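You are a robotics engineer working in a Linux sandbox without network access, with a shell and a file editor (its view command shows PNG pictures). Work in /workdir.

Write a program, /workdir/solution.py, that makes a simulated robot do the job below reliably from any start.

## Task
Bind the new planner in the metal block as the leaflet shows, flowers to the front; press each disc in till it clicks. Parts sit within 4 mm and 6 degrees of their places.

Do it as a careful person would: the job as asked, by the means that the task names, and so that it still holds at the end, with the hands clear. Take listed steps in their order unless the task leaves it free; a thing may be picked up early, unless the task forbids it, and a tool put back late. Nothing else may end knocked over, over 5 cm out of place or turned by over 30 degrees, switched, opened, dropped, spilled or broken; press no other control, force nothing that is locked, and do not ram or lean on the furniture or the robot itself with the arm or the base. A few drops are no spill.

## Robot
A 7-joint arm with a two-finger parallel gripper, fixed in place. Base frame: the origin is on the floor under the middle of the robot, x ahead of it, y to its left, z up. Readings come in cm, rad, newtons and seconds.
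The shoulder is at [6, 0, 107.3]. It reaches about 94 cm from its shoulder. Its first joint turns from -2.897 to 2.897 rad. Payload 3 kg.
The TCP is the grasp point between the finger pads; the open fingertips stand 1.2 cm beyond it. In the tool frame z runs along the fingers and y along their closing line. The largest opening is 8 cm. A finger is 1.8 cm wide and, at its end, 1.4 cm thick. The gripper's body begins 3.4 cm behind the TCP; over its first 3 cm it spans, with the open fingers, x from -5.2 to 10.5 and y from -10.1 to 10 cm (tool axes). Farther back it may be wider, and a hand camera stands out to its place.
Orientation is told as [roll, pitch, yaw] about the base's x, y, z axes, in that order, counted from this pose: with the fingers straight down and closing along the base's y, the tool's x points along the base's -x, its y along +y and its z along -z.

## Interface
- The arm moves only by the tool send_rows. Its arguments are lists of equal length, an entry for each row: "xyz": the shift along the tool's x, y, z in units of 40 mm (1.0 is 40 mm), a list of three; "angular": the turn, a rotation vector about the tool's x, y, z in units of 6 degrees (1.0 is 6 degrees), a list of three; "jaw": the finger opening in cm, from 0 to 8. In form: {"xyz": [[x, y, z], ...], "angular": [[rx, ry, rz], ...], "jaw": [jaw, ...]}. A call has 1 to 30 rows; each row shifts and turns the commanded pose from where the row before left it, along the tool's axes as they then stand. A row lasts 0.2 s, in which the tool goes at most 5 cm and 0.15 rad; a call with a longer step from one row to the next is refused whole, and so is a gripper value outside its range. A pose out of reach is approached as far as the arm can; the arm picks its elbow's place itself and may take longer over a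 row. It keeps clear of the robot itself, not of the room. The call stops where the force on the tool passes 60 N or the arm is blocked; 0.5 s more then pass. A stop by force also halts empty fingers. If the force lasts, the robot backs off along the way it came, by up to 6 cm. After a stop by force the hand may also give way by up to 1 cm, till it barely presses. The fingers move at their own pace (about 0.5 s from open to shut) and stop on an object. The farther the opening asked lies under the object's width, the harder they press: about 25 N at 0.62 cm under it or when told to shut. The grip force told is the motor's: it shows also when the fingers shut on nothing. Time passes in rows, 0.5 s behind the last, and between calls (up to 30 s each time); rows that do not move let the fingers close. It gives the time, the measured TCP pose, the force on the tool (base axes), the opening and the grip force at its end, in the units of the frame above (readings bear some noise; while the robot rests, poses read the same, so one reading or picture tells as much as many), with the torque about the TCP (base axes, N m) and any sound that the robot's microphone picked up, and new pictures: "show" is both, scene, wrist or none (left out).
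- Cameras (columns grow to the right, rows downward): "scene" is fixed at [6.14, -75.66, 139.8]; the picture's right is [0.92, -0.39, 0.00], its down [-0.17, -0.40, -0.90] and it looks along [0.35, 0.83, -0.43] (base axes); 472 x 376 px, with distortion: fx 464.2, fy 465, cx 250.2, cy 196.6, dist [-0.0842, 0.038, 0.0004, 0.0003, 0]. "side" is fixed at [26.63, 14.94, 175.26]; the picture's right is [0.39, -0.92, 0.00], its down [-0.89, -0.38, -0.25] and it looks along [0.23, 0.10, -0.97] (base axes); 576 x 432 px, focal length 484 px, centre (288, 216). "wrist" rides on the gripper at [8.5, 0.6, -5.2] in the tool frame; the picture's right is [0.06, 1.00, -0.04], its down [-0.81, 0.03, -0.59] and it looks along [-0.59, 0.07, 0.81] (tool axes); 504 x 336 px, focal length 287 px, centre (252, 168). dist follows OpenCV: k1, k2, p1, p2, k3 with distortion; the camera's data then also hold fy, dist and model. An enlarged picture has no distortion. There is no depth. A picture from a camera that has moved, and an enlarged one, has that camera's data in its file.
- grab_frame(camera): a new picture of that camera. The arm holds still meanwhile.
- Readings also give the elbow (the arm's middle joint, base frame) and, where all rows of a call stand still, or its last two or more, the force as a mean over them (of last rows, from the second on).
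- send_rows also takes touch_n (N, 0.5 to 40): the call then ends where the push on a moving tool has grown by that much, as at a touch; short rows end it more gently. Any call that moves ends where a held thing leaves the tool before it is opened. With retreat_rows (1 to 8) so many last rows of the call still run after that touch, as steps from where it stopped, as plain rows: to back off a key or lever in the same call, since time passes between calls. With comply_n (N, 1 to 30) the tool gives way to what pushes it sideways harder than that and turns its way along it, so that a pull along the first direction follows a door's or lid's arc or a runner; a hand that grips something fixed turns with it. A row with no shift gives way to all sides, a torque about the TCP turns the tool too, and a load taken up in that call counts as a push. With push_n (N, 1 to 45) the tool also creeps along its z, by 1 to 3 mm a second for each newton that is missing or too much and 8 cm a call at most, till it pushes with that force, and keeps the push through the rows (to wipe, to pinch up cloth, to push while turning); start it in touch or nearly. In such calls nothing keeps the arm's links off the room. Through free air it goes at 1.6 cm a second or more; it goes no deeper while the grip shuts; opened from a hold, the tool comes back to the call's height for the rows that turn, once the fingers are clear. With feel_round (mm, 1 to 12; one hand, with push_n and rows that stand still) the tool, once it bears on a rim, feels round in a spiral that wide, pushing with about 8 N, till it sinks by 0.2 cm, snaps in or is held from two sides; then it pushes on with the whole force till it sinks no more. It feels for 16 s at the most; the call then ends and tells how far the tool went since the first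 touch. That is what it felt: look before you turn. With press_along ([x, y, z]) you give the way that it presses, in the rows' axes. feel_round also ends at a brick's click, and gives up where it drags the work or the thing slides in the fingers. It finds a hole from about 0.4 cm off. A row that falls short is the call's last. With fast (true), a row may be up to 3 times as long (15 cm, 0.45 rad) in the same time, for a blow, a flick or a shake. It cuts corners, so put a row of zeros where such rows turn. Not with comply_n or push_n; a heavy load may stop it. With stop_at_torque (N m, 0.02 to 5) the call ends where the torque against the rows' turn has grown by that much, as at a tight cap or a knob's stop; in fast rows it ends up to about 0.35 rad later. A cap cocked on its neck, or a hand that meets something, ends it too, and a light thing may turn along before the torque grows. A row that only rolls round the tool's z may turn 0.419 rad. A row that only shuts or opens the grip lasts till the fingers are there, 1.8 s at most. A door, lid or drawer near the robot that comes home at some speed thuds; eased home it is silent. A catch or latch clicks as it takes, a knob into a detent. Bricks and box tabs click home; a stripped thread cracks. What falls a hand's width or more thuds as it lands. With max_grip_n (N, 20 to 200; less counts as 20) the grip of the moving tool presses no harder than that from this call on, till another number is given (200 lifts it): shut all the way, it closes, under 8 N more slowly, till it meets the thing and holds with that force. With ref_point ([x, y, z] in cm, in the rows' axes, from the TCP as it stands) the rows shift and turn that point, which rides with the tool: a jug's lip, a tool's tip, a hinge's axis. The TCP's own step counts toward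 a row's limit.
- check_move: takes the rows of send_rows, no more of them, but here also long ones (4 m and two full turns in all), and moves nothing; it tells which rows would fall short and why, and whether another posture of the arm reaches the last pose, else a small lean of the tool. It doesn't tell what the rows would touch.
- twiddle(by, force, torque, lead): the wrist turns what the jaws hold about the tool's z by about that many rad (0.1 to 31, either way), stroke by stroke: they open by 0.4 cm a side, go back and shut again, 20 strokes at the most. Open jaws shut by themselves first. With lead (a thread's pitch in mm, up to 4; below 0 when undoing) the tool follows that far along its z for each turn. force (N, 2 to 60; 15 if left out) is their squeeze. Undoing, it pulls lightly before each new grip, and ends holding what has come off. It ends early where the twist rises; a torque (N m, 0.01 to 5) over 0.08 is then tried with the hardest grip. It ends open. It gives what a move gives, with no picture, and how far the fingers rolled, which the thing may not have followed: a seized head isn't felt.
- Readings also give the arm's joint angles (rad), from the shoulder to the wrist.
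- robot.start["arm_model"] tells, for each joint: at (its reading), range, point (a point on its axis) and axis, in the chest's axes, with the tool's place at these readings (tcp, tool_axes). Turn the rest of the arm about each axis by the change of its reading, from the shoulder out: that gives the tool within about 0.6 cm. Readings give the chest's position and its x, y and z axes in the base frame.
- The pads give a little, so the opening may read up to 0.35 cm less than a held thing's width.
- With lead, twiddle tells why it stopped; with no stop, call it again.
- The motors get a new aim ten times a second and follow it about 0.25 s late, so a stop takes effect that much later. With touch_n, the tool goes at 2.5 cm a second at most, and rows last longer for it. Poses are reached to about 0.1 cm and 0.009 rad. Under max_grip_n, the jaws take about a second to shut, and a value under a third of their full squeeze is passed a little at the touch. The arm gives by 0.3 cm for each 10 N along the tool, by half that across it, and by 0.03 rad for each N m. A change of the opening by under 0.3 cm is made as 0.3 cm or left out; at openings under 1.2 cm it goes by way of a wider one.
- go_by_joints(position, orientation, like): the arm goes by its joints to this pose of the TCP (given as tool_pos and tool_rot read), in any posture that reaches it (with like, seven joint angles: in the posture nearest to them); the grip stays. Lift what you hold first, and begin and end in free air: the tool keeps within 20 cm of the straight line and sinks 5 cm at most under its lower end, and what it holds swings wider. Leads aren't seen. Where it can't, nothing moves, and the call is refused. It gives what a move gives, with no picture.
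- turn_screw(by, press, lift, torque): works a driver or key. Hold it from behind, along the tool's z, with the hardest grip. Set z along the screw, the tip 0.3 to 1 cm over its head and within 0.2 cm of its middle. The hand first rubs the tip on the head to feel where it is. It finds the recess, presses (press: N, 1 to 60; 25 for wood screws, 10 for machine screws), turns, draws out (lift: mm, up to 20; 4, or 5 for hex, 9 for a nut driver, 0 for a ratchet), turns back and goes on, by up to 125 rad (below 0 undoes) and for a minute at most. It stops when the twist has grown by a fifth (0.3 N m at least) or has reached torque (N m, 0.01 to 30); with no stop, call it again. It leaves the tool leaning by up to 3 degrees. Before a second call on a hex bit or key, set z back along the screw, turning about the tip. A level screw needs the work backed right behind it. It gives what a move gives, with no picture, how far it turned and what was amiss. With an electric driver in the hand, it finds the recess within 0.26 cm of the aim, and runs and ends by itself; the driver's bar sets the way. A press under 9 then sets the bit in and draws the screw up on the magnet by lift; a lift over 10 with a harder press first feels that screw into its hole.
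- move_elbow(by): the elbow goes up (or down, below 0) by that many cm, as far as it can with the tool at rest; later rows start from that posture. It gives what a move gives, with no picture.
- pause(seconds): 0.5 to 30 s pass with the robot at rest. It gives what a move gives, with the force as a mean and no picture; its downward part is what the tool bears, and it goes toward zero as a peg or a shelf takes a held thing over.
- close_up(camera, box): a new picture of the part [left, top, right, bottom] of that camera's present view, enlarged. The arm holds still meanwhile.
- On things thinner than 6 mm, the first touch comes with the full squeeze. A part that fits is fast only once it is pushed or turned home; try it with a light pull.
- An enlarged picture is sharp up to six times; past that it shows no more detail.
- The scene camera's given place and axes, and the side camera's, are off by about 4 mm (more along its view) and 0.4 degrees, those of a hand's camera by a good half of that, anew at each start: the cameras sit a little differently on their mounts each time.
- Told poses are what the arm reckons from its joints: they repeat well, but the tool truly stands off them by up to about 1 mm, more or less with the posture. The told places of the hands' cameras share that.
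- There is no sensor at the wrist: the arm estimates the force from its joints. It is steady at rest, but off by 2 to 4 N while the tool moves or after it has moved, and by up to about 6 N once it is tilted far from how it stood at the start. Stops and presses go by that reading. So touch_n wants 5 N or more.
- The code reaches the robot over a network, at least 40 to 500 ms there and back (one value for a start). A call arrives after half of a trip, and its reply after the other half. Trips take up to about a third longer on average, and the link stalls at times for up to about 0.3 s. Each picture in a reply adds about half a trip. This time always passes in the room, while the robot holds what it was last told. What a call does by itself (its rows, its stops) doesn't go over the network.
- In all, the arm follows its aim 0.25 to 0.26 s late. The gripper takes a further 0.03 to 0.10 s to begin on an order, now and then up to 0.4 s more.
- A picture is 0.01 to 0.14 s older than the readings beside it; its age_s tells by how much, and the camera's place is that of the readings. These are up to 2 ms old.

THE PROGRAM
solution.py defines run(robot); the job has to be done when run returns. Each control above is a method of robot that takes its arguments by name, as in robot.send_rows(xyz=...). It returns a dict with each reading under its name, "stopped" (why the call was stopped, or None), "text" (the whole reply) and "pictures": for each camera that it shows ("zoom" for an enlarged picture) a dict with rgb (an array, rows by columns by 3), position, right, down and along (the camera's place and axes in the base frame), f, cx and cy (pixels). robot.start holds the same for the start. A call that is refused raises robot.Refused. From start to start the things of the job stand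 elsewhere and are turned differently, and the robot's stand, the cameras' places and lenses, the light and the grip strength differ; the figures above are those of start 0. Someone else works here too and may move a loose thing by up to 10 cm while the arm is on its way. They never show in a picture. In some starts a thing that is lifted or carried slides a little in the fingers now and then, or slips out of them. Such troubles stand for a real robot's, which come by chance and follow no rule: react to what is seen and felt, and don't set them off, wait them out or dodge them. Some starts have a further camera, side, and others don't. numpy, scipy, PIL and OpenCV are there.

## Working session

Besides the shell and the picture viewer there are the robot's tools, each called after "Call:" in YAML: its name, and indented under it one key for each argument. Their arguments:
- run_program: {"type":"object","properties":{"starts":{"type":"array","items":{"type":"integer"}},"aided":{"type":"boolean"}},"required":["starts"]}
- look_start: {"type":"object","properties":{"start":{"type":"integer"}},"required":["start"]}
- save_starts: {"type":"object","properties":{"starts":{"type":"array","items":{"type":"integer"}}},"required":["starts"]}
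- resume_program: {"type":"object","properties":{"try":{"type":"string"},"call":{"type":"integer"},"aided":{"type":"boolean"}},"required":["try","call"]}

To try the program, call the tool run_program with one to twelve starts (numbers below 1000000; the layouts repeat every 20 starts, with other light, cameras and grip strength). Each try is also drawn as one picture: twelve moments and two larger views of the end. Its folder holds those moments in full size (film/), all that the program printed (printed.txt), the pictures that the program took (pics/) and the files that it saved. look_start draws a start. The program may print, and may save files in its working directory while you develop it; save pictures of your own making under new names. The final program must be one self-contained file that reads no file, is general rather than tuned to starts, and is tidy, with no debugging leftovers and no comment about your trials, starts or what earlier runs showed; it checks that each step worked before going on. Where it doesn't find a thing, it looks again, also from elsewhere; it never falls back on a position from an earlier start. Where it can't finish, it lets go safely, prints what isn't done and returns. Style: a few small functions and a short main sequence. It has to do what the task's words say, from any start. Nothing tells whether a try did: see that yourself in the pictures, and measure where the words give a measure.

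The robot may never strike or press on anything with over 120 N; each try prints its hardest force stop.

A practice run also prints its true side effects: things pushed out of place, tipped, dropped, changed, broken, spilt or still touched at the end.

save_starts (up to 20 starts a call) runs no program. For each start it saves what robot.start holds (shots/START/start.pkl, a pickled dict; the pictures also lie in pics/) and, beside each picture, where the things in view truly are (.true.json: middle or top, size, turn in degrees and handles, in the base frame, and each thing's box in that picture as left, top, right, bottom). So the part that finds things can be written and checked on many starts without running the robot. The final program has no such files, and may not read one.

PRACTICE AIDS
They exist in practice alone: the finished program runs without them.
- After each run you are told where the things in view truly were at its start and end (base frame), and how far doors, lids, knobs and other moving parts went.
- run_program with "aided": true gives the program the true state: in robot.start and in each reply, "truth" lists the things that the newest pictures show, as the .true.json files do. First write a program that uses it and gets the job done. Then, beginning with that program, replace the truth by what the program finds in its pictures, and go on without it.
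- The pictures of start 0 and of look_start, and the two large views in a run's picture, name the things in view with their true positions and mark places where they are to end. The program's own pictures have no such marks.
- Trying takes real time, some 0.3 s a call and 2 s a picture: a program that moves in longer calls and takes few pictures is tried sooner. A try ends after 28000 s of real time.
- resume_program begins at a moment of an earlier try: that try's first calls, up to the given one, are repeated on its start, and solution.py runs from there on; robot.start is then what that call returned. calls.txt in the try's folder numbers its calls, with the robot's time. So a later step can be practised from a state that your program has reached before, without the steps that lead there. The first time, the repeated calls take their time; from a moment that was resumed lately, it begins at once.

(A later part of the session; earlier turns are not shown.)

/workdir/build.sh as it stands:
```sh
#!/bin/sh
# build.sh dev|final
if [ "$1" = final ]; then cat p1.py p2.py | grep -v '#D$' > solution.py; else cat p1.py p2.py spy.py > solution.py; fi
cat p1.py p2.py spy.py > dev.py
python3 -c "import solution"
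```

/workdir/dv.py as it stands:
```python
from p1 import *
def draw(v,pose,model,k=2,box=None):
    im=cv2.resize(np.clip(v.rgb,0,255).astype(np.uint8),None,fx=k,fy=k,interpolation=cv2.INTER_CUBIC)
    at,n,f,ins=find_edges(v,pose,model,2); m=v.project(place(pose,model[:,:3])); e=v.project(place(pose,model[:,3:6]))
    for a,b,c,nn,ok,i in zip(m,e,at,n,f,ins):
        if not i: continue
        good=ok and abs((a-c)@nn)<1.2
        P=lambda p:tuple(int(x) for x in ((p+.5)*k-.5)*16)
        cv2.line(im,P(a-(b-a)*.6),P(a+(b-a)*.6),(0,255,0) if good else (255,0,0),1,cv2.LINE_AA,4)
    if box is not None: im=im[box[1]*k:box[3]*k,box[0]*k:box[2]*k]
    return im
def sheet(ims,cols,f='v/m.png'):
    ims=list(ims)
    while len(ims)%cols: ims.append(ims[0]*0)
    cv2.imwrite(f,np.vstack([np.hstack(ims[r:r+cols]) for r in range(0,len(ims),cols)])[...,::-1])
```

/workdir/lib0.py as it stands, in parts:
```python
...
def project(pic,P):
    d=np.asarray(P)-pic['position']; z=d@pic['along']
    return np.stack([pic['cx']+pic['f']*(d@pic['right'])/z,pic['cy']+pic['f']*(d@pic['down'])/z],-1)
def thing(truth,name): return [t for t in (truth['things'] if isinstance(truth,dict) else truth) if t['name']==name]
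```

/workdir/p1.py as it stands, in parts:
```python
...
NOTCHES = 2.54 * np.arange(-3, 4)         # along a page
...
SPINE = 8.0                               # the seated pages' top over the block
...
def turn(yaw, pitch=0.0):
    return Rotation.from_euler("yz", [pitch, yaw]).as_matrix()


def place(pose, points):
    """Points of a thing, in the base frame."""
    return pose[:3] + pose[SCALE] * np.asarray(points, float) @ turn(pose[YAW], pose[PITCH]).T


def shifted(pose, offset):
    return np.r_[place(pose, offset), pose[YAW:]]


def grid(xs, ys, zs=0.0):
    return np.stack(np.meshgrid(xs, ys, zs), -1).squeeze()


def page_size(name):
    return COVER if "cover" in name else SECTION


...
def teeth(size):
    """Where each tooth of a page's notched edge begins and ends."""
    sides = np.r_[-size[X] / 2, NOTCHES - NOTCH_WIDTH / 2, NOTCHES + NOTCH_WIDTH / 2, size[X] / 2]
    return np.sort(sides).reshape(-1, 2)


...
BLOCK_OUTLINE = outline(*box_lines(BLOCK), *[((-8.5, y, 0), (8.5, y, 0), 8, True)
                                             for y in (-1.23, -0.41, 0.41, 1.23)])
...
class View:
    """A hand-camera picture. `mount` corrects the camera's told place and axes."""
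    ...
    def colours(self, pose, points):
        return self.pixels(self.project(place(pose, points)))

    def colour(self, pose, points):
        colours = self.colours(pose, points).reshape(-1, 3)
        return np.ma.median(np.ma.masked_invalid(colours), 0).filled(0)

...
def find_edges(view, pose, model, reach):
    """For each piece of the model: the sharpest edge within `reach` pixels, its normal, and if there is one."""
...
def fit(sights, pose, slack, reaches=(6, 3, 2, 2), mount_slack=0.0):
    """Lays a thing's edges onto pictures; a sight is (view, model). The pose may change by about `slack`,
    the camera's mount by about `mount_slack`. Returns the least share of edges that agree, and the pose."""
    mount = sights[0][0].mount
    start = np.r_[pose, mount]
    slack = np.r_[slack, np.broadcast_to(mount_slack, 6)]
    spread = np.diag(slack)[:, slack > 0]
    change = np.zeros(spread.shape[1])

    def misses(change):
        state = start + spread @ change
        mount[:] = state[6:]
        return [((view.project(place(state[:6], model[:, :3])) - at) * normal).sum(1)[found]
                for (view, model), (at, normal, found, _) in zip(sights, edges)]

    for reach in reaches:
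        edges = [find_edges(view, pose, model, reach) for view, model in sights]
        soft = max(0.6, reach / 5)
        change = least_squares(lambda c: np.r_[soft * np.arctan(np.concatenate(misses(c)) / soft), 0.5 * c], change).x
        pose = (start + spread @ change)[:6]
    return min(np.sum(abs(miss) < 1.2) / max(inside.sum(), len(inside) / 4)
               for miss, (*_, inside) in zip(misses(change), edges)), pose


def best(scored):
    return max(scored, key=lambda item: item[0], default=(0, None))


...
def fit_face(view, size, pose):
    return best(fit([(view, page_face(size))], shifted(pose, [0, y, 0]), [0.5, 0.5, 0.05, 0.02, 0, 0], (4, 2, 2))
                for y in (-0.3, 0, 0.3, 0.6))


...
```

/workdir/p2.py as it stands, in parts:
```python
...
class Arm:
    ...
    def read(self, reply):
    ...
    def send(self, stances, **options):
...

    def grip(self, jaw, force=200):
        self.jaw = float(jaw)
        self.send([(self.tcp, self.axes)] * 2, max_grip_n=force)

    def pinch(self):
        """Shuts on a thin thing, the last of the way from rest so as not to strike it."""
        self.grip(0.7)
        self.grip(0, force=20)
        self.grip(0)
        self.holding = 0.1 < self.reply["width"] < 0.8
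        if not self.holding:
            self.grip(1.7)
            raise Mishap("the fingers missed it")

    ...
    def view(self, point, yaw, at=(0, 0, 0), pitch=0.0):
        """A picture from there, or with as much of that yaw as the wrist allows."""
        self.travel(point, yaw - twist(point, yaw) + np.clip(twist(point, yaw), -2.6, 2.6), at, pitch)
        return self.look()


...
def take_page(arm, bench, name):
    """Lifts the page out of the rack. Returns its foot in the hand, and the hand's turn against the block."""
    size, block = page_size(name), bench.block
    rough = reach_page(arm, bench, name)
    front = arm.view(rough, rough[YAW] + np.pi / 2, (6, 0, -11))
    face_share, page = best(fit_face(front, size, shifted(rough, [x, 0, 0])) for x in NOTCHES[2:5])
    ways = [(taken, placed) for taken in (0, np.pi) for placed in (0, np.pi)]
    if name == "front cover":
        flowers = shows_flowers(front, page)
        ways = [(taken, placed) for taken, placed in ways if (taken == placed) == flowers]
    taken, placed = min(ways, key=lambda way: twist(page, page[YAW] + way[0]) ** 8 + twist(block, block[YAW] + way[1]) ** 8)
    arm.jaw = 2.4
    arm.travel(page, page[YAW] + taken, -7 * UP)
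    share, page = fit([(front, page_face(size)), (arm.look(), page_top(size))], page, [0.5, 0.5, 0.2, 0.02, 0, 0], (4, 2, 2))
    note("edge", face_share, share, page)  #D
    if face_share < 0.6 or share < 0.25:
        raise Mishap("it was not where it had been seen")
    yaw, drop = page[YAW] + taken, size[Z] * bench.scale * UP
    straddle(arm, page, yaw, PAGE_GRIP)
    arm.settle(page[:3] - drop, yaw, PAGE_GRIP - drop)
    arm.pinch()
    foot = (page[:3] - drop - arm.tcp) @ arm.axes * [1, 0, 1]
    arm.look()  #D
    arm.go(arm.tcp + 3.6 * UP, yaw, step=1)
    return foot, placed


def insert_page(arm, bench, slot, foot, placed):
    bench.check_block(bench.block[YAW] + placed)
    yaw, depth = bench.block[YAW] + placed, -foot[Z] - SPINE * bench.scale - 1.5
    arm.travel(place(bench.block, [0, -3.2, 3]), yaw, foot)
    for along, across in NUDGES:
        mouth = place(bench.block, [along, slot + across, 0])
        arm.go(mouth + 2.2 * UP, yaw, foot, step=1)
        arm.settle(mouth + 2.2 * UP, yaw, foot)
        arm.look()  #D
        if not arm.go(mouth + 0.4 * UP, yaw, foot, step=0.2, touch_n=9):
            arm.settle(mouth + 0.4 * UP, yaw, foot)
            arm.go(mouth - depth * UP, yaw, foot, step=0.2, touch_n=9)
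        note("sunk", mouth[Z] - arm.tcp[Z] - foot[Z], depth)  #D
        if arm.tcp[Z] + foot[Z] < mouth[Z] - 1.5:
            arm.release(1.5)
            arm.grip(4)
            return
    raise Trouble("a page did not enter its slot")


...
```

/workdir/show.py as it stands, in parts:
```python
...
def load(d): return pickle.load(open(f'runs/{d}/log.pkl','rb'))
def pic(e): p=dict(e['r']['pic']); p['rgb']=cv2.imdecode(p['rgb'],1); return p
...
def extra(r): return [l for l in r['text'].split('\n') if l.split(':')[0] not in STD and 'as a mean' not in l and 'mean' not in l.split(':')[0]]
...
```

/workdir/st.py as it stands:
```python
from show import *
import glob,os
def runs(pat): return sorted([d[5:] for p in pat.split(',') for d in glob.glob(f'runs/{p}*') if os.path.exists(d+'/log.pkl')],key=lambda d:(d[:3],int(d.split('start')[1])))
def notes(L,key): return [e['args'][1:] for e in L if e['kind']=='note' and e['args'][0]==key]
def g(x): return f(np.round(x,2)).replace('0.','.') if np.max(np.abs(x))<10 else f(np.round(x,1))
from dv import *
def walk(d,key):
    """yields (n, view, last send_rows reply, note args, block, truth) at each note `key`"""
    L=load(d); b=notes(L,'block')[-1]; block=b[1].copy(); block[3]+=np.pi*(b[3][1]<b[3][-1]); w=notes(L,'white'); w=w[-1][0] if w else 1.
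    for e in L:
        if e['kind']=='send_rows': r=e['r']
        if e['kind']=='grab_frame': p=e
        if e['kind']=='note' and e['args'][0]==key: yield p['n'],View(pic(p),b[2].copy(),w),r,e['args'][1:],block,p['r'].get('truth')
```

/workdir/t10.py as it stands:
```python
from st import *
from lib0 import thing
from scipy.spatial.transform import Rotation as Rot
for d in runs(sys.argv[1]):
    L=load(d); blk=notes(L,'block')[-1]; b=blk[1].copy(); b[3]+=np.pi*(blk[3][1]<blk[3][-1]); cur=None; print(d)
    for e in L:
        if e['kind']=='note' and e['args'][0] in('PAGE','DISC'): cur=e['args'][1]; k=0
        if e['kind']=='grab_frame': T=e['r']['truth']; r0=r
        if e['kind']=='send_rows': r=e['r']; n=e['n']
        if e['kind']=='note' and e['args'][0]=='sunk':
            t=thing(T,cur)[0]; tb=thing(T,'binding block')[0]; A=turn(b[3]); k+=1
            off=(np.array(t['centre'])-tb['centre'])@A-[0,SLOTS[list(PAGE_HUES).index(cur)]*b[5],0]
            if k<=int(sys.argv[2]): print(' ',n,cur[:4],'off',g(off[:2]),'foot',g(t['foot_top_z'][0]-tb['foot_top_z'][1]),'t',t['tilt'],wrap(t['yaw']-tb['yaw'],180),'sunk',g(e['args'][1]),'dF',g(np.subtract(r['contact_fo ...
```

```bash
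cd /workdir && python3 t10.py 015_start107,015_start114,015_start119,015_start123 15 | sed -E 's/ dF.*\] w [0-9.]+//' | awk 'NR>0' | cut -c1-70 | paste - - ; python3 - <<'E'
from st import *
for d in ['015_start107','015_start123','015_start122','014_start107','012_start7']:
    L=[e for e in load(d) if e['kind']=='send_rows']; o=d
    for a,b in zip(L,L[1:]):
        if b['kw']['jaw'][-1]==0:
            if a['kw']['jaw'][-1]>0: o+=' |'; k=0
            k+=1
            if k<5: o+=f" {b['r']['grasp_force']:.0f}"
    print(o)
E
```

```text
015_start107	  61 back off [-.03 .04] foot 2. t 0 0.0 sunk 1.87 19.2 
  101 blue off [-.12 .03] foot 2.2 t 0 0.0 sunk 1.24 63.7 	  105 blue off [-.12 .03] foot 2.2 t 0 0.0 sunk 1.27 64.6 
  110 blue off [-.1 .17] foot 2.2 t 0 0.0 sunk 1.22 64.1 	  119 blue off [-.05 -.05] foot 2.2 t 0 0.0 sunk 1.28 64.4 
  124 blue off [.1 .07] foot 2.2 t 0 0.0 sunk 1.22 64.2 	  130 blue off [-.32 .12] foot 2.2 t 0 0.0 sunk .19 63.5 row 8:
  140 blue off [-.22 .33] foot 2.2 t 0 0.0 sunk -.02 63.9 row 5:	  147 blue off [-.21 -.17] foot 2.1 t 0 0.0 sunk -.01 64.0 row 6:
  154 blue off [.32 .12] foot 2.2 t 0 0.0 sunk .15 64.3 row 7:	  158 blue off [-.54 .08] foot 2.1 t 0 0.0 sunk .06 64.3 row 7:
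015_start114	  61 back off [.01 -.04] foot 2.2 t 0 0.0 sunk 2.07 35.0 
  101 blue off [.11 .04] foot 2.1 t 1 0.0 sunk 1.56 34.8 	  139 yell off [.07 .07] foot 2.1 t 0 -1.0 sunk 1.41 34.9 
  147 yell off [. .] foot 2.1 t 0 0.0 sunk 1.49 35.1 	  154 yell off [-.01 .14] foot 2.2 t 0 0.0 sunk 1.43 34.7 
  161 yell off [.07 -.07] foot 2.2 t 0 0.0 sunk 1.46 35.7 	  165 yell off [.28 .01] foot 2.3 t 0 0.0 sunk 1.49 35.2 
  171 yell off [-.36 .06] foot 2.1 t 0 0.0 sunk 1.4 35.3 	  178 yell off [.2 .22] foot 2.1 t 0 0.0 sunk -.05 35.1 row 6:
  183 yell off [.15 -.28] foot 2.2 t 1 0.0 sunk .23 35.4 row 6:	  192 yell off [.57 .02] foot 2.1 t 1 0.0 sunk .56 35.6 row 9:
  200 yell off [.07 .07] foot 1.7 t 4 0.0 sunk 1.15 34.9 	015_start119
  60 back off [-.05 .04] foot 2.1 t 0 1.0 sunk 2.21 27.5 	  92 blue off [-.07 -.01] foot 2.2 t 0 1.0 sunk 1.35 27.2 
  98 blue off [-.03 .09] foot 2.1 t 1 0.0 sunk 1.37 26.8 	  105 blue off [-.08 .22] foot 2.2 t 0 1.0 sunk 1.4 27.0 
  110 blue off [-.02 -.14] foot 2.2 t 0 0.0 sunk .24 27.0 row 6:	  119 blue off [.11 -.09] foot 2.2 t 0 1.0 sunk 1.38 26.7 
  124 blue off [-.43 -.06] foot 2.3 t 0 1.0 sunk 1.11 26.9 	  132 blue off [-.75 .2] foot 1.5 t 6 1.0 sunk -.63 27.1 row 10
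  141 blue off [-.55 -.33] foot 1.4 t 6 1.0 sunk .33 26.9 row 5:	  146 blue off [.33 -.08] foot 2.4 t 0 1.0 sunk 1.28 26.9 
  154 blue off [-.79 .11] foot 2.4 t 0 0.0 sunk 1.13 27.1 	015_start123
  73 back off [. .01] foot 2.1 t 0 -1.0 sunk 2.04 18.1 	  106 blue off [.08 .12] foot 2.2 t 0 0.0 sunk 1.4 57.9 
  111 blue off [.09 .02] foot 2.2 t 0 0.0 sunk 1.45 57.7 	  119 blue off [.08 .12] foot 2.2 t 0 0.0 sunk .2 58.1 row 7:
  125 blue off [.02 -.19] foot 2.1 t 0 0.0 sunk 1.41 58.0 	  129 blue off [.31 -.05] foot 2.2 t 0 0.0 sunk 1.47 58.0 
  134 blue off [-.2 -.02] foot 2.1 t 0 0.0 sunk 1.37 57.8 	  150 blue off [.07 .22] foot 2.1 t 0 0.0 sunk .01 57.8 row 7:
  155 blue off [.02 -.19] foot 2.1 t 0 -1.0 sunk .01 58.1 row 7:	  161 blue off [.49 .07] foot 2.2 t 0 -1.0 sunk .12 57.7 row 7:
  168 blue off [-.41 .06] foot 2. t 1 0.0 sunk .05 57.8 row 7:	
015_start107 | 19 18 18 19 | 19 64 64 64
015_start123 | 18 18 18 18 | 17 58 58 58
015_start122 | 17 30 29 29 | 18 29 29 29 | 17 29 29 29 | 18 29 29 29 | 18 30 29 29 | 18 29 29 29 | 18 29 29 29 | 18 29 29 30 | 18 29 29 29 | 18 29 29 29 | 17 28 29 29 | 18 30 29 29
014_start107 | 19 19 19 19 | 19 64 64 64 | 19 64 64 64 | 20 64 64 64 | 31 32 33 32 | 21 64 64 64 | 25 24 25 25 | 21 64 64 64
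012_start7 | 24 24 24 24
```

```bash
cd /workdir && cat > t11.py <<'E'
from st import *
from lib0 import thing
D=[]
for d in runs(sys.argv[1]):
    L=load(d); B=notes(L,'block'); w=notes(L,'white')
    if not w: continue
    mount=B[-1][2]; P=[]; pages={}
    for e in L:
        if e['kind']=='grab_frame': P.append(e)
        if e['kind']=='note':
            a=e['args']
            if a[0]=='PAGE': cur=a[1]
            if a[0]=='page' and a[1]:
                if a[1] not in pages or pages[a[1]][0]!=len(P) or pages[a[1]][1]<a[2]+a[3]: pages[a[1]]=(len(P),a[2]+a[3],a[4])
            if a[0]=='edge': D.append((d,cur,pages[cur][2],View(pic(P[-2]),mount.copy(),w[-1][0]),View(pic(P[-1]),mount.copy(),w[-1][0]),thing(P[-1]['r']['truth'],cur)[0]))
pickle.dump(D,open('v/faces.pkl','wb')); print(len(D))
E
python3 t11.py 012,014,015; cat > t9.py <<'E'
from st import *
import time
D=pickle.load(open('v/faces.pkl','rb')); R=[]
for d,name,rough,front,top,t in D:
    size=page_size(name); err=lambda p:((np.array(t['centre'])-p[:3])@turn(p[3]))[:2]
    t0=time.time(); F=[fit_face(front,size,shifted(rough,[x,0,0])) for x in NOTCHES[2:5]]; s,p=best(F)
    G=[fit_face(front,size,shifted(p,[x,0,0])) for x in NOTCHES[2:5]]; s2,p2=best(G); sh=sorted(x[0] for x in G)
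    R.append([s2,s2-sh[-2],err(p2)[0],err(rough)[0]])
    if abs(err(p)[0])>.2 or abs(err(p2)[0])>.2 or s2-sh[-2]<.15 or abs(err(rough)[0])>.3: print(d,name,'rough',g(err(rough)),g([x[0] for x in F]),g(err(F[1][1])),g([x[0] for x in G]),g(err(p2)))
R=np.array(R); print(R.min(0),R.max(0),R.std(0),time.time()-t0)
E
python3 t9.py
```

```text
81
012_start6 blue section rough [.13 .36] [.58 .68 .55] [.27 .26] [.55 .87 .58] [.11 .12]
012_start6 pink section rough [.22 .23] [.58 .87 .58] [.17 .18] [.61 .71 .58] [.17 .16]
012_start11 back cover rough [-.04 .] [.58 .84 .68] [-.02 .03] [.58 .82 .68] [-.02 .03]
012_start16 yellow section rough [-.09 .02] [.71 .89 .66] [-.15 -.05] [.76 .87 .66] [-.15 -.05]
014_start119 back cover rough [-2.48 .03] [.82 .63 .55] [-2.45 -.] [.68 .82 .63] [.05 .]
015_start122 pink section rough [.04 .34] [.66 .84 .71] [.01 .12] [.74 .82 .68] [.02 .14]
015_start124 blue section rough [.03 .06] [.53 .68 .71] [.03 -.11] [.89 .71 .63] [.02 -.11]
[ 0.711  0.079 -0.158 -2.479] [1.    0.316 0.165 0.218] [0.062 0.049 0.064 0.283] 0.36632490158081055
```

```bash
cd /workdir && cat > t9.py <<'E'
from st import *
D=pickle.load(open('v/faces.pkl','rb')); R=[]
def cover(view,size,pose,tol):
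    zs=np.arange(-2.5,-.1,.2); y=-size[Y]/2
    own=view.colour(pose,grid(NOTCHES[1:]-1.27,y,zs))
    return min(np.mean(np.linalg.norm(np.log((view.colours(pose,grid(np.linspace(a+.2,b-.2,5),y,zs))+10)/(own+10)),axis=2)<tol) for a,b in teeth(size)[[0,-1]])
for tol in (.2,.3,.4):
  R=[]
  for d,name,rough,front,top,t in D:
    size=page_size(name); err=lambda p:((np.array(t['centre'])-p[:3])@turn(p[3]))[:2]
    s,p=fit_face(front,size,rough); p=shifted(p,[2.54*round(err(p)[0]/2.54),0,0])
    c=[cover(front,size,shifted(p,[x,0,0]),tol) for x in NOTCHES[2:5]]; R.append([c[1],max(c[0],c[2]),c[1]-max(c[0],c[2])])
    if R[-1][2]<.3: print(d,name,g(c))
  R=np.array(R); print(tol,R.min(0),R.max(0))
E
python3 t9.py
```

```text
012_start1 back cover [. .05 .]
012_start6 back cover [. .03 .]
012_start6 blue section [. . .]
012_start6 pink section [. .05 .]
012_start7 back cover [. .13 .]
012_start11 back cover [. . .]
012_start12 back cover [. .03 .]
012_start12 blue section [. .03 .]
012_start12 pink section [. .2 .]
012_start13 back cover [. .02 .]
012_start13 blue section [. .02 .]
012_start16 back cover [. .02 .]
012_start16 yellow section [. .28 .]
014_start101 back cover [. .23 .]
014_start106 back cover [. .12 .]
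014_start107 back cover [. .25 .]
014_start107 pink section [.38 .98 .85]
014_start111 back cover [. .05 .]
014_start111 blue section [. .28 .]
014_start113 back cover [. .02 .]
014_start114 back cover [. .25 .]
014_start115 back cover [. .1 .]
014_start115 blue section [. .12 .]
014_start117 back cover [. .12 .]
014_start117 blue section [. .02 .]
014_start118 back cover [. .15 .]
014_start118 blue section [. .02 .]
014_start118 pink section [. .07 .]
014_start119 back cover [. .05 .]
015_start107 back cover [. .27 .]
015_start114 back cover [. .13 .]
015_start119 back cover [. .03 .]
015_start119 blue section [. .15 .]
015_start123 back cover [. .15 .]
015_start124 back cover [. .27 .]
0.2 [0. 0. 0.] [1.   0.85 1.  ]
012_start1 back cover [. .28 .]
012_start6 back cover [. .25 .]
012_start6 blue section [. . .]
012_start6 pink section [. .15 .]
012_start11 back cover [. .03 .]
012_start12 back cover [. .27 .]
012_start13 back cover [. .27 .]
012_start13 blue section [. .17 .]
012_start16 back cover [. .2 .]
014_start107 pink section [1. 1. 1.]
014_start113 back cover [. .23 .]
014_start115 pink section [. 1. .77]
014_start117 blue section [. .12 .]
014_start118 blue section [. .13 .]
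014_start118 pink section [. .27 .]
0.3 [0. 0. 0.] [1. 1. 1.]
012_start6 blue section [. .1 .]
012_start11 back cover [. .25 .]
014_start101 pink section [1. 1. 1.]
014_start107 pink section [1. 1. 1.]
014_start115 yellow section [. 1. .75]
014_start115 pink section [. 1. .95]
014_start117 pink section [. 1. .78]
0.4 [0.1 0.  0. ] [1. 1. 1.]
```

```bash
cd /workdir && cat > t9.py <<'E'
from st import *
from lib0 import thing
L=load('015_start120'); P=[e for e in L if e['kind']=='grab_frame' and e['n']<=32][-6:]; b=notes(L,'block')[0]; print(thing(P[0]['r']['truth'],'binding block'))
for p in P:
    v=View(pic(p),b[2].copy()); s,q=fit([(v,BLOCK_OUTLINE)],b[1],[.5,.5,0,0.02,0,0],(3,2,2)); r=[e for e in L if e['kind']=='send_rows' and e['n']<p['n']][-1]['r']
    at,n,f_,ins=find_edges(v,b[1],BLOCK_OUTLINE,2); m=((v.project(place(b[1],BLOCK_OUTLINE[:,:3]))-at)*n).sum(1); m[~f_]=np.nan
    print(g(s),g((q-b[1])[:3]@turn(q[3])),r['joint angles'],pic(p).get('age_s'),[g(np.nanmedian(x)) for x in np.split(m,[14,28,38,48,56,64,72])],extra(r))
E
python3 t9.py 2>/dev/null
```

```text
[{'name': 'binding block', 'centre': [47.8, 27.6, 76.8], 'size': [22.0, 9.0, 5.0], 'yaw': 27.0, 'tilt': 0, 'foot_top_z': [74.3, 79.3]}]
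1. [-.02 -.13 .] [0.354, 0.002, -0.126, 2.15, 0.609, 1.248, 0.997] 0.031 ['1.07', '1.45', '.11', '-.45', '1.36', '1.17', '1.34', '1.45'] []
.9 [.01 -. .] [0.492, 0.113, 0.162, 2.363, -0.024, 0.667, 1.717] 0.044 ['.11', '1.29', '.02', '.39', '-.19', '-.14', '-.04', '.07'] []
1. [.03 .01 .] [0.504, 0.103, 0.073, 2.375, -0.01, 0.665, 0.059] 0.044 ['-.1', '-.08', 'nan', '.35', '-.56', '-.25', '-.14', '-.04'] []
1. [.02 -.02 .] [0.695, 0.056, 0.23, 2.073, -0.576, 1.318, -0.927] 0.04 ['.12', '.32', '.05', '.35', '.14', '.15', '.16', '.09'] []
.82 [-.04 -.01 .] [0.487, 0.103, 0.009, 2.374, 0.0, 0.668, -1.597] 0.03 ['-1.49', '.04', '-.5', '-.89', '.01', '.26', '.41', '.44'] []
.95 [-.02 .02 .] [0.579, 0.101, -0.002, 2.377, 0.002, 0.665, -3.084] 0.036 ['-.92', '.12', '-.29', 'nan', '-.43', '-.37', '-.29', '-.27'] []
```

```bash
cd /workdir && python3 - <<'E'
s=open('p1.py').read()
s=s.replace('''    return min(np.sum(abs(miss) < 1.2) / max(inside.sum(), len(inside) / 4)
               for miss, (*_, inside) in zip(misses(change), edges)), pose
''','''    shares = [np.sum(abs(miss) < 1.2) / max(inside.sum(), len(inside) / 4)
              for miss, (*_, inside) in zip(misses(change), edges)]
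    return sorted(shares)[len(shares) // 3], pose
''').replace("Returns the least share of edges that agree, and the pose.","Returns the share of edges that agree in the poorer\n    sights, and the pose.")
open('p1.py','w').write(s)
s=open('p2.py').read()
s=s.replace("face_share, page = best(fit_face(front, size, shifted(rough, [x, 0, 0])) for x in NOTCHES[2:5])","""face_share, page = fit_face(front, size, rough)
    rival_share, rival = best(fit_face(front, size, shifted(page, [x, 0, 0])) for x in NOTCHES[[2, 4]])
    face_share, page = fit_face(front, size, rival if rival_share > face_share + 0.1 else page)""")
s=s.replace('''    def grip(self, jaw, force=200):
        self.jaw = float(jaw)
        self.send([(self.tcp, self.axes)] * 2, max_grip_n=force)
''','''    def grip(self, *openings):
        for self.jaw in map(float, openings):
            self.send([(self.tcp, self.axes)] * 2)
''')
s=s.replace('''        self.grip(0.7)
        self.grip(0, force=20)
        self.grip(0)
''','''        self.grip(0.7, 0.33, 0)
''')
s=s.replace("if arm.tcp[Z] + foot[Z] < mouth[Z] - 1.5:","if arm.tcp[Z] + foot[Z] < mouth[Z] - depth + 0.3:")
s=s.replace("-foot[Z] - SPINE * bench.scale - 1.5","-foot[Z] - SPINE * bench.scale - 1.45")
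open('p2.py','w').write(s)
E
./build.sh dev
```

```text
(no output)
```

Call:
run_program:
  starts: [120,124,127,128,129,130,131,132,133,134,136,139]
  aided: true

```text
start 120: the program ran to its end; ended at 721 s after 478 calls; force stops 0; side effects: none; picture: runs/016_start120/film.png
truly, at the start (base frame, cm): binding block middle [47.8, 27.6, 76.8], turned 27.0 degrees; front cover middle [49.0, 51.6, 81.1], turned -71.0 degrees; pink section middle [56.7, 54.2, 80.7], turned 109.0 degrees; yellow section middle [41.5, 49.0, 80.7], turned 109.0 degrees; blue section middle [52.9, 52.9, 80.7], turned 109.0 degrees; back cover middle [45.2, 50.3, 81.1], turned -71.0 degrees; binding disc middle [61.3, 9.8, 77.0], turned -124.0 degrees; binding disc middle [57.8, 4.7, 77.0], turned -124.0 degrees; binding disc middle [59.5, 7.2, 77.0], turned -124.0 degrees; binding disc middle [52.5, -3.0, 77.0], turned -124.0 degrees; binding disc middle [54.3, -0.4, 77.0], turned -124.0 degrees; binding disc middle [50.8, -5.6, 77.0], turned -126.0 degrees; binding disc middle [56.0, 2.1, 77.0], turned -124.0 degrees; disc rack middle [55.9, 2.2, 75.2], turned -124.0 degrees; page rack middle [49.1, 51.6, 76.0], turned -71.0 degrees; leaflet middle [86.6, 19.3, 87.9], turned -88.0 degrees
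truly, at the end (base frame, cm): binding block middle [47.8, 27.6, 76.8], turned 27.0 degrees; front cover middle [48.5, 26.2, 81.1], turned 27.0 degrees; pink section middle [48.1, 26.9, 81.4], turned 27.0 degrees; yellow section middle [47.7, 27.5, 81.4], turned 27.0 degrees; blue section middle [47.4, 28.3, 81.4], turned 27.0 degrees; back cover middle [47.0, 29.0, 81.1], turned -153.0 degrees; binding disc middle [41.0, 24.0, 88.2], turned 27.0 degrees; binding disc middle [43.2, 25.2, 88.2], turned 27.0 degrees; binding disc middle [45.5, 26.3, 88.2], turned 27.0 degrees; binding disc middle [47.8, 27.5, 88.2], turned 27.0 degrees; binding disc middle [54.6, 30.9, 88.2], turned 27.0 degrees; binding disc middle [52.3, 29.8, 88.2], turned 27.0 degrees; binding disc middle [50.0, 28.6, 88.2], turned 27.0 degrees; page rack middle [49.1, 51.6, 76.0], turned -71.0 degrees

start 124: the program ran to its end; ended at 527 s after 424 calls; force stops 0; side effects: none; picture: runs/016_start124/film.png
truly, at the start (base frame, cm): binding block middle [26.6, 49.0, 75.7], turned -153.0 degrees; front cover middle [16.2, 66.5, 79.9], turned -98.0 degrees; pink section middle [20.2, 66.0, 79.6], turned 82.0 degrees; yellow section middle [8.5, 67.6, 79.6], turned 82.0 degrees; blue section middle [24.1, 65.5, 79.6], turned 82.0 degrees; back cover middle [12.3, 67.0, 79.9], turned -98.0 degrees; binding disc middle [53.1, 25.9, 75.9], turned 160.0 degrees; binding disc middle [44.7, 29.3, 75.9], turned -22.0 degrees; binding disc middle [41.8, 30.5, 75.9], turned 155.0 degrees; binding disc middle [39.0, 31.7, 75.9], turned 158.0 degrees; binding disc middle [50.3, 27.0, 75.9], turned -22.0 degrees; binding disc middle [56.0, 24.7, 75.9], turned 158.0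 degrees; binding disc middle [47.5, 28.2, 75.9], turned 158.0 degrees; page rack middle [16.3, 66.5, 74.9], turned -98.0 degrees
truly, at the end (base frame, cm): binding block middle [26.6, 49.0, 75.7], turned -153.0 degrees; front cover middle [25.9, 50.5, 79.9], turned -153.0 degrees; pink section middle [26.3, 49.8, 80.3], turned 27.0 degrees; yellow section middle [26.7, 49.0, 80.3], turned 27.0 degrees; blue section middle [27.0, 48.4, 80.3], turned 27.0 degrees; back cover middle [27.4, 47.6, 79.9], turned -153.0 degrees; binding disc middle [20.0, 45.7, 87.0], turned -153.0 degrees; binding disc middle [26.7, 49.0, 87.0], turned 27.0 degrees; binding disc middle [33.4, 52.4, 87.0], turned -153.0 degrees; binding disc middle [31.2, 51.3, 87.0], turned -153.0 degrees; binding disc middle [24.4, 47.9, 87.0], turned 27.0 degrees; binding disc middle [22.2, 46.8, 87.0], turned -153.0 degrees; binding disc middle [28.9, 50.2, 87.0], turned -153.0 degrees; page rack middle [16.9, 66.4, 74.9], turned -98.0 degrees

start 127: the program ran to its end; ended at 736 s after 455 calls; force stops 0; side effects: none; picture: runs/016_start127/film.png
truly, at the start (base frame, cm): binding block middle [20.1, 47.7, 75.5], turned 142.0 degrees; front cover middle [-3.7, 77.3, 79.5], turned -40.0 degrees; pink section middle [1.2, 83.1, 79.2], turned 140.0 degrees; yellow section middle [-1.3, 80.2, 79.2], turned 140.0 degrees; blue section middle [-8.5, 71.6, 79.2], turned 140.0 degrees; back cover middle [-6.2, 74.4, 79.5], turned -40.0 degrees; binding disc middle [41.9, 31.0, 75.7], turned 102.0 degrees; binding disc middle [39.6, 42.4, 75.7], turned -78.0 degrees; binding disc middle [41.3, 33.8, 75.7], turned 102.0 degrees; binding disc middle [39.0, 45.2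, 75.7], turned 102.0 degrees; binding disc middle [40.7, 36.7, 75.7], turned 104.0 degrees; binding disc middle [40.2, 39.5, 75.7], turned -78.0 degrees; binding disc middle [38.4, 48.1, 75.7], turned -78.0 degrees
truly, at the end (base frame, cm): binding block middle [20.1, 47.7, 75.5], turned 142.0 degrees; front cover middle [20.9, 48.8, 79.5], turned 142.0 degrees; pink section middle [20.5, 48.3, 79.8], turned 142.0 degrees; yellow section middle [20.1, 47.7, 79.8], turned 142.0 degrees; blue section middle [19.6, 47.1, 79.8], turned 142.0 degrees; back cover middle [19.2, 46.5, 79.5], turned -38.0 degrees; binding disc middle [14.4, 52.1, 86.2], turned 142.0 degrees; binding disc middle [20.1, 47.7, 86.2], turned -37.0 degrees; binding disc middle [18.2, 49.1, 86.2], turned 142.0 degrees; binding disc middle [23.8, 44.7, 86.2], turned 143.0 degrees; binding disc middle [22.0, 46.2, 86.2], turned 142.0 degrees; binding disc middle [16.3, 50.6, 86.2], turned -37.0 degrees; binding disc middle [25.7, 43.3, 86.2], turned -38.0 degrees; disc rack middle [40.2, 39.5, 74.0], turned -78.0 degrees; leaflet middle [35.5, 86.7, 87.2], turned -24.0 degrees

start 128: the program ran to its end; ended at 609 s after 422 calls; force stops 0; side effects: none; picture: runs/016_start128/film.png
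truly, at the start (base frame, cm): binding block middle [39.4, 57.1, 77.4], turned -134.0 degrees; front cover middle [20.3, 75.8, 81.6], turned -41.0 degrees; pink section middle [15.2, 70.0, 81.3], turned 139.0 degrees; yellow section middle [22.9, 78.8, 81.3], turned -41.0 degrees; blue section middle [25.5, 81.8, 81.3], turned -41.0 degrees; back cover middle [17.7, 72.8, 81.6], turned -41.0 degrees; binding disc middle [57.8, 36.4, 77.6], turned 1.0 degrees; binding disc middle [60.9, 36.4, 77.6], turned 1.0 degrees; binding disc middle [73.0, 36.6, 77.6], turned 1.0 degrees; binding disc middle [70.0, 36.5, 77.6], turned -179.0 degrees; binding disc middle [66.9, 36.5, 77.6], turned 1.0 degrees; binding disc middle [54.8, 36.3, 77.6], turned -179.0 degrees; binding disc middle [63.9, 36.4, 77.6], turned -179.0 degrees; page rack middle [20.3, 75.9, 76.6], turned -41.0 degrees
truly, at the end (base frame, cm): binding block middle [39.4, 57.1, 77.4], turned -134.0 degrees; front cover middle [38.3, 58.2, 81.6], turned -134.0 degrees; pink section middle [38.9, 57.7, 82.0], turned 46.0 degrees; yellow section middle [39.4, 57.1, 82.0], turned -134.0 degrees; blue section middle [40.0, 56.5, 82.0], turned -134.0 degrees; back cover middle [40.5, 56.0, 81.6], turned -134.0 degrees; binding disc middle [44.6, 62.4, 88.6], turned 46.0 degrees; binding disc middle [39.4, 57.1, 88.6], turned 46.0 degrees; binding disc middle [34.2, 51.7, 88.6], turned 46.0 degrees; binding disc middle [35.9, 53.5, 88.6], turned -134.0 degrees; binding disc middle [37.7, 55.3, 88.6], turned 46.0 degrees; binding disc middle [42.9, 60.7, 88.6], turned -134.0 degrees; binding disc middle [41.1, 58.9, 88.6], turned -134.0 degrees; page rack middle [19.7, 75.0, 76.6], turned -41.0 degrees

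start 129: the program ran to its end; ended at 473 s after 318 calls; force stops 0; side effects: none; picture: runs/016_start129/film.png
truly, at the start (base frame, cm): binding block middle [70.9, 35.0, 75.6], turned -127.0 degrees; front cover middle [52.0, 65.0, 79.9], turned -78.0 degrees; pink section middle [60.0, 66.7, 79.5], turned 102.0 degrees; yellow section middle [56.0, 65.9, 79.5], turned 102.0 degrees; blue section middle [44.2, 63.3, 79.5], turned 102.0 degrees; back cover middle [48.0, 64.1, 79.9], turned -78.0 degrees; binding disc middle [74.9, 14.3, 75.8], turned -81.0 degrees; binding disc middle [76.9, 1.9, 75.8], turned -81.0 degrees; binding disc middle [75.4, 11.2, 75.8], turned -81.0 degrees; binding disc middle [77.9, -4.3, 75.8], turned -81.0 degrees; binding disc middle [77.4, -1.2, 75.8], turned -82.0 degrees; binding disc middle [75.9, 8.1, 75.8], turned -79.0 degrees; binding disc middle [76.4, 5.0, 75.8], turned -81.0 degrees; disc rack middle [76.5, 5.0, 73.9], turned -81.0 degrees
truly, at the end (base frame, cm): binding block middle [70.9, 35.0, 75.6], turned -127.0 degrees; front cover middle [69.7, 36.0, 79.9], turned -127.0 degrees; pink section middle [70.3, 35.6, 80.3], turned 53.0 degrees; yellow section middle [70.8, 35.1, 80.3], turned 53.0 degrees; blue section middle [71.7, 34.5, 80.3], turned 53.0 degrees; back cover middle [72.2, 34.1, 79.9], turned -127.0 degrees; binding disc middle [75.9, 41.0, 87.0], turned 52.0 degrees; binding disc middle [76.9, 2.0, 75.8], turned -81.0 degrees; binding disc middle [75.4, 11.3, 75.8], turned -81.0 degrees; binding disc middle [77.9, -4.2, 75.8], turned -81.0 degrees; binding disc middle [77.3, -1.0, 75.8], turned -82.0 degrees; binding disc middle [75.9, 8.3, 75.8], turned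 -80.0 degrees; binding disc middle [76.4, 5.1, 75.8], turned -81.0 degrees; leaflet middle [92.2, 47.2, 86.7], turned -83.0 degrees; page rack middle [51.4, 65.0, 74.7], turned -79.0 degrees
Not finished: a disc did not click in

start 130: the program ran to its end; ended at 624 s after 426 calls; force stops 0; side effects: none; picture: runs/016_start130/film.png
truly, at the start (base frame, cm): binding block middle [50.9, 48.6, 77.0], turned 7.0 degrees; front cover middle [36.7, 69.0, 81.5], turned -59.0 degrees; pink section middle [44.0, 73.3, 81.1], turned 121.0 degrees; yellow section middle [40.4, 71.1, 81.1], turned -59.0 degrees; blue section middle [29.6, 64.8, 81.1], turned -59.0 degrees; back cover middle [33.2, 66.9, 81.5], turned -59.0 degrees; binding disc middle [69.2, 45.4, 77.2], turned -69.0 degrees; binding disc middle [73.8, 33.3, 77.2], turned -69.0 degrees; binding disc middle [70.3, 42.4, 77.2], turned -69.0 degrees; binding disc middle [75.0, 30.3, 77.2], turned -69.0 degrees; binding disc middle [71.5, 39.3, 77.2], turned -69.0 degrees; binding disc middle [76.1, 27.2, 77.2], turned -70.0 degrees; binding disc middle [72.6, 36.3, 77.2], turned -69.0 degrees; page rack middle [36.8, 69.0, 76.2], turned -59.0 degrees
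truly, at the end (base frame, cm): binding block middle [50.8, 48.7, 77.0], turned 7.0 degrees; front cover middle [51.1, 47.1, 81.5], turned 7.0 degrees; pink section middle [51.0, 47.8, 81.9], turned 7.0 degrees; yellow section middle [50.9, 48.6, 81.9], turned -173.0 degrees; blue section middle [50.8, 49.5, 81.9], turned -174.0 degrees; back cover middle [50.7, 50.3, 81.5], turned -173.0 degrees; binding disc middle [43.0, 47.7, 88.9], turned 7.0 degrees; binding disc middle [45.6, 48.0, 88.9], turned 7.0 degrees; binding disc middle [48.2, 48.3, 88.9], turned 7.0 degrees; binding disc middle [50.9, 48.6, 88.9], turned 7.0 degrees; binding disc middle [53.5, 48.9, 88.9], turned 7.0 degrees; binding disc middle [56.1, 49.2, 88.9], turned 7.0 degrees; binding disc middle [58.8, 49.6, 88.9], turned 6.0 degrees; page rack middle [36.7, 68.9, 76.2], turned -61.0 degrees; leaflet middle [72.4, 72.9, 86.9], turned -56.0 degrees

start 131: the program ran to its end; ended at 538 s after 435 calls; force stops 0; side effects: none; picture: runs/016_start131/film.png
truly, at the start (base frame, cm): binding block middle [51.2, 44.6, 76.9], turned -42.0 degrees; front cover middle [25.7, 60.4, 81.2], turned -63.0 degrees; pink section middle [33.0, 64.2, 80.9], turned 117.0 degrees; yellow section middle [18.5, 56.8, 80.9], turned 117.0 degrees; blue section middle [29.4, 62.3, 80.9], turned 117.0 degrees; back cover middle [22.1, 58.6, 81.2], turned -63.0 degrees; binding disc middle [46.5, 23.2, 77.1], turned -44.0 degrees; binding disc middle [55.6, 14.5, 77.1], turned -44.0 degrees; binding disc middle [48.8, 21.1, 77.1], turned -44.0 degrees; binding disc middle [53.4, 16.7, 77.1], turned -44.0 degrees; binding disc middle [51.1, 18.9, 77.1], turned -44.0 degrees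; binding disc middle [60.2, 10.1, 77.1], turned -44.0 degrees; binding disc middle [57.9, 12.3, 77.1], turned -45.0 degrees; disc rack middle [53.4, 16.8, 75.2], turned -44.0 degrees
truly, at the end (base frame, cm): binding block middle [51.2, 44.6, 76.9], turned -42.0 degrees; front cover middle [50.2, 43.6, 81.2], turned -42.0 degrees; pink section middle [50.6, 44.1, 81.6], turned 138.0 degrees; yellow section middle [51.2, 44.7, 81.6], turned 138.0 degrees; blue section middle [51.7, 45.3, 81.6], turned 138.0 degrees; back cover middle [52.3, 45.9, 81.2], turned -42.0 degrees; binding disc middle [45.4, 49.9, 88.5], turned -42.0 degrees; binding disc middle [51.2, 44.7, 88.5], turned -42.0 degrees; binding disc middle [49.1, 46.3, 88.5], turned -42.0 degrees; binding disc middle [47.3, 48.1, 88.5], turned -42.0 degrees; binding disc middle [53.1, 42.9, 88.5], turned -42.0 degrees; binding disc middle [55.0, 41.2, 88.5], turned -42.0 degrees; binding disc middle [56.9, 39.5, 88.5], turned -42.0 degrees; leaflet middle [77.6, 56.1, 87.4], turned -37.0 degrees; page rack middle [25.6, 60.4, 76.0], turned -63.0 degrees

start 132: the program ran to its end; ended at 348 s after 258 calls; force stops 0; side effects: none; picture: runs/016_start132/film.png
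truly, at the start (base frame, cm): binding block middle [38.3, 55.2, 77.0], turned 53.0 degrees; front cover middle [16.4, 72.4, 81.1], turned -50.0 degrees; pink section middle [19.4, 74.9, 80.8], turned -50.0 degrees; yellow section middle [10.6, 67.5, 80.8], turned 130.0 degrees; blue section middle [22.3, 77.4, 80.8], turned -50.0 degrees; back cover middle [13.4, 69.9, 81.1], turned -50.0 degrees; binding disc middle [57.0, 46.0, 77.2], turned 114.0 degrees; binding disc middle [60.5, 37.8, 77.2], turned 111.0 degrees; binding disc middle [58.1, 43.3, 77.2], turned 114.0 degrees; binding disc middle [61.7, 35.1, 77.2], turned -66.0 degrees; binding disc middle [64.1, 29.6, 77.2], turned -66.0 degrees; binding disc middle [59.3, 40.5, 77.2], turned -66.0 degrees; binding disc middle [62.9, 32.4, 77.2], turned -66.0 degrees; disc rack middle [60.5, 37.8, 75.4], turned -66.0 degrees
truly, at the end (base frame, cm): binding block middle [38.3, 55.2, 77.0], turned 53.0 degrees; front cover middle [39.5, 54.3, 81.1], turned 53.0 degrees; pink section middle [38.9, 54.7, 81.4], turned -127.0 degrees; yellow section middle [38.3, 55.2, 81.4], turned 53.0 degrees; blue section middle [37.7, 55.7, 81.4], turned -127.0 degrees; back cover middle [37.1, 56.0, 81.1], turned -127.0 degrees; binding disc middle [57.4, 46.2, 77.2], turned 113.0 degrees; binding disc middle [60.9, 38.0, 77.2], turned 111.0 degrees; binding disc middle [58.3, 43.4, 77.2], turned 113.0 degrees; binding disc middle [61.9, 35.2, 77.2], turned -67.0 degrees; binding disc middle [64.2, 29.7, 77.2], turned -67.0 degrees; binding disc middle [59.4, 40.6, 77.2], turned -67.0 degrees; binding disc middle [63.1, 32.5, 77.2], turned -67.0 degrees; page rack middle [16.4, 72.4, 76.2], turned -51.0 degrees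; leaflet middle [65.3, 67.8, 87.4], turned -33.0 degrees
A gold disc: the fingers met something.
A gold disc: the fingers met something.
A gold disc: the fingers met something.
A gold disc: the fingers met something.
Not finished: a gold disc is not in its notch

start 133: the program ran to its end; ended at 418 s after 318 calls; force stops 0; side effects: none; picture: runs/016_start133/film.png
truly, at the start (base frame, cm): binding block middle [73.4, 21.4, 76.6], turned 105.0 degrees; front cover middle [66.2, 48.3, 80.6], turned -85.0 degrees; pink section middle [69.9, 48.7, 80.3], turned -85.0 degrees; yellow section middle [58.8, 47.7, 80.3], turned 95.0 degrees; blue section middle [73.6, 49.0, 80.3], turned -85.0 degrees; back cover middle [62.4, 48.0, 80.6], turned -85.0 degrees; binding disc middle [72.7, -5.5, 76.8], turned 134.0 degrees; binding disc middle [68.7, -1.4, 76.8], turned 134.0 degrees; binding disc middle [64.7, 2.7, 76.8], turned 134.0 degrees; binding disc middle [62.7, 4.8, 76.8], turned 134.0 degrees; binding disc middle [66.7, 0.7, 76.8], turned 134.0 degrees; binding disc middle [74.7, -7.6, 76.8], turned 134.0 degrees; binding disc middle [70.7, -3.5, 76.8], turned -47.0 degrees; disc rack middle [68.7, -1.4, 75.2], turned -46.0 degrees
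truly, at the end (base frame, cm): binding block middle [73.3, 21.4, 76.6], turned 105.0 degrees; front cover middle [74.7, 21.7, 80.6], turned 105.0 degrees; pink section middle [74.1, 21.6, 81.0], turned -75.0 degrees; yellow section middle [73.2, 21.3, 81.0], turned 105.0 degrees; blue section middle [72.6, 21.1, 81.0], turned -75.0 degrees; back cover middle [71.9, 20.9, 80.6], turned -75.0 degrees; binding disc middle [72.8, -5.4, 76.8], turned 134.0 degrees; binding disc middle [68.8, -1.3, 76.8], turned 134.0 degrees; binding disc middle [75.4, 14.6, 87.1], turned 106.0 degrees; binding disc middle [62.6, 4.7, 76.8], turned 134.0 degrees; binding disc middle [66.6, 0.6, 76.8], turned 134.0 degrees; binding disc middle [74.8, -7.5, 76.8], turned 134.0 degrees; binding disc middle [70.8, -3.4, 76.8], turned -47.0 degrees; leaflet middle [94.3, 34.5, 86.6], turned -72.0 degrees; disc rack middle [68.7, -1.4, 75.2], turned -46.0 degrees; page rack middle [65.6, 48.4, 75.9], turned -84.0 degrees
Not finished: a disc did not click in

start 134: the program ran to its end; ended at 602 s after 442 calls; force stops 0; side effects: none; picture: runs/016_start134/film.png
truly, at the start (base frame, cm): binding block middle [32.3, 48.6, 76.2], turned -137.0 degrees; front cover middle [16.7, 69.1, 80.5], turned -62.0 degrees; pink section middle [23.8, 72.8, 80.1], turned 118.0 degrees; yellow section middle [9.8, 65.5, 80.1], turned 118.0 degrees; blue section middle [20.3, 71.0, 80.1], turned 118.0 degrees; back cover middle [13.2, 67.2, 80.5], turned -62.0 degrees; binding disc middle [44.5, 42.4, 76.4], turned 159.0 degrees; binding disc middle [55.8, 37.9, 76.4], turned -19.0 degrees; binding disc middle [47.3, 41.2, 76.4], turned 159.0 degrees; binding disc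 middle [58.7, 36.8, 76.4], turned 159.0 degrees; binding disc middle [50.1, 40.1, 76.4], turned 159.0 degrees; binding disc middle [61.5, 35.6, 76.4], turned 159.0 degrees; binding disc middle [53.0, 39.0, 76.4], turned 159.0 degrees; page rack middle [16.8, 69.1, 75.4], turned -62.0 degrees
truly, at the end (base frame, cm): binding block middle [32.3, 48.6, 76.2], turned -137.0 degrees; front cover middle [31.2, 49.8, 80.5], turned -137.0 degrees; pink section middle [31.8, 49.2, 80.8], turned 43.0 degrees; yellow section middle [32.3, 48.6, 80.8], turned 43.0 degrees; blue section middle [32.8, 48.0, 80.8], turned 43.0 degrees; back cover middle [33.3, 47.5, 80.5], turned -137.0 degrees; binding disc middle [37.8, 53.7, 87.5], turned -137.0 degrees; binding disc middle [35.9, 52.0, 87.5], turned 43.0 degrees; binding disc middle [34.1, 50.3, 87.5], turned -137.0 degrees; binding disc middle [32.3, 48.6, 87.5], turned -137.0 degrees; binding disc middle [30.4, 46.9, 87.5], turned -137.0 degrees; binding disc middle [28.6, 45.2, 87.5], turned -138.0 degrees; binding disc middle [26.7, 43.5, 87.5], turned -137.0 degrees; page rack middle [16.8, 69.1, 75.4], turned -62.0 degrees; leaflet middle [57.0, 74.7, 87.9], turned -44.0 degrees; disc rack middle [53.0, 39.0, 74.7], turned -21.0 degrees

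start 136: the program ran to its end; ended at 719 s after 507 calls; force stops 0; side effects: none; picture: runs/016_start136/film.png
truly, at the start (base frame, cm): binding block middle [33.9, 42.4, 76.5], turned 90.0 degrees; front cover middle [8.3, 62.7, 80.6], turned -56.0 degrees; pink section middle [14.7, 67.2, 80.3], turned 124.0 degrees; yellow section middle [11.6, 65.0, 80.3], turned -56.0 degrees; blue section middle [2.0, 58.4, 80.3], turned -56.0 degrees; back cover middle [5.1, 60.5, 80.6], turned -56.0 degrees; binding disc middle [54.1, 27.0, 76.7], turned -42.0 degrees; binding disc middle [56.4, 25.0, 76.7], turned -42.0 degrees; binding disc middle [47.5, 33.0, 76.7], turned 140.0 degrees; binding disc middle [45.3, 35.0, 76.7], turned -42.0 degrees; binding disc middle [58.6, 23.0, 76.7], turned -42.0 degrees; binding disc middle [49.7, 31.0, 76.7], turned -42.0 degrees; binding disc middle [51.9, 29.0, 76.7], turned 138.0 degrees; disc rack middle [51.9, 29.0, 74.9], turned -42.0 degrees
truly, at the end (base frame, cm): binding block middle [33.9, 42.4, 76.5], turned 90.0 degrees; front cover middle [35.4, 42.4, 80.6], turned 90.0 degrees; pink section middle [34.6, 42.4, 81.0], turned 90.0 degrees; yellow section middle [33.9, 42.4, 81.0], turned -90.0 degrees; blue section middle [33.1, 42.4, 81.0], turned -90.0 degrees; back cover middle [32.4, 42.4, 80.6], turned -90.0 degrees; binding disc middle [33.9, 44.9, 87.5], turned 90.0 degrees; binding disc middle [34.1, 47.2, 87.4], turned 90.0 degrees; binding disc middle [33.9, 35.1, 87.5], turned -90.0 degrees; binding disc middle [33.9, 37.5, 87.5], turned 90.0 degrees; binding disc middle [33.8, 49.8, 87.5], turned 90.0 degrees; binding disc middle [33.9, 42.4, 87.5], turned 90.0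 degrees; binding disc middle [33.9, 40.0, 87.5], turned -90.0 degrees; leaflet middle [50.2, 62.3, 87.3], turned -55.0 degrees; page rack middle [8.3, 62.7, 75.7], turned -56.0 degrees; disc rack middle [51.9, 29.0, 74.9], turned -42.0 degrees
Not finished: a disc did not click in

start 139: the program ran to its end; ended at 631 s after 402 calls; force stops 0; side effects: none; picture: runs/016_start139/film.png
truly, at the start (base frame, cm): binding block middle [24.2, 49.9, 75.8], turned 114.0 degrees; front cover middle [8.3, 71.5, 80.0], turned -55.0 degrees; pink section middle [14.9, 76.1, 79.7], turned 125.0 degrees; yellow section middle [1.9, 67.1, 79.7], turned 125.0 degrees; blue section middle [11.6, 73.8, 79.7], turned 125.0 degrees; back cover middle [5.1, 69.2, 80.0], turned -55.0 degrees; binding disc middle [49.8, 37.1, 76.0], turned -64.0 degrees; binding disc middle [44.4, 48.1, 76.0], turned -64.0 degrees; binding disc middle [51.1, 34.3, 76.0], turned -64.0 degrees; binding disc middle [52.5, 31.6, 76.0], turned 116.0 degrees; binding disc middle [47.1, 42.6, 76.0], turned 116.0 degrees; binding disc middle [45.8, 45.3, 76.0], turned -64.0 degrees; binding disc middle [48.4, 39.8, 76.0], turned 116.0 degrees; disc rack middle [48.4, 39.8, 74.2], turned -64.0 degrees; page rack middle [8.4, 71.6, 75.0], turned -55.0 degrees
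truly, at the end (base frame, cm): binding block middle [24.2, 49.9, 75.8], turned 115.0 degrees; front cover middle [25.6, 50.6, 80.0], turned 115.0 degrees; pink section middle [24.9, 50.3, 80.4], turned 115.0 degrees; yellow section middle [24.2, 50.0, 80.4], turned 115.0 degrees; blue section middle [23.4, 49.6, 80.4], turned 115.0 degrees; back cover middle [22.8, 49.4, 80.0], turned -65.0 degrees; binding disc middle [23.1, 52.2, 87.0], turned 114.0 degrees; binding disc middle [26.2, 45.4, 87.0], turned 115.0 degrees; binding disc middle [21.0, 56.8, 87.0], turned 115.0 degrees; binding disc middle [22.1, 54.5, 87.0], turned -65.0 degrees; binding disc middle [27.3, 43.1, 87.0], turned -65.0 degrees; binding disc middle [24.2, 50.0, 87.0], turned 115.0 degrees; binding disc middle [25.2, 47.7, 87.0], turned -65.0 degrees; page rack middle [8.5, 71.7, 75.0], turned -55.0 degrees
```

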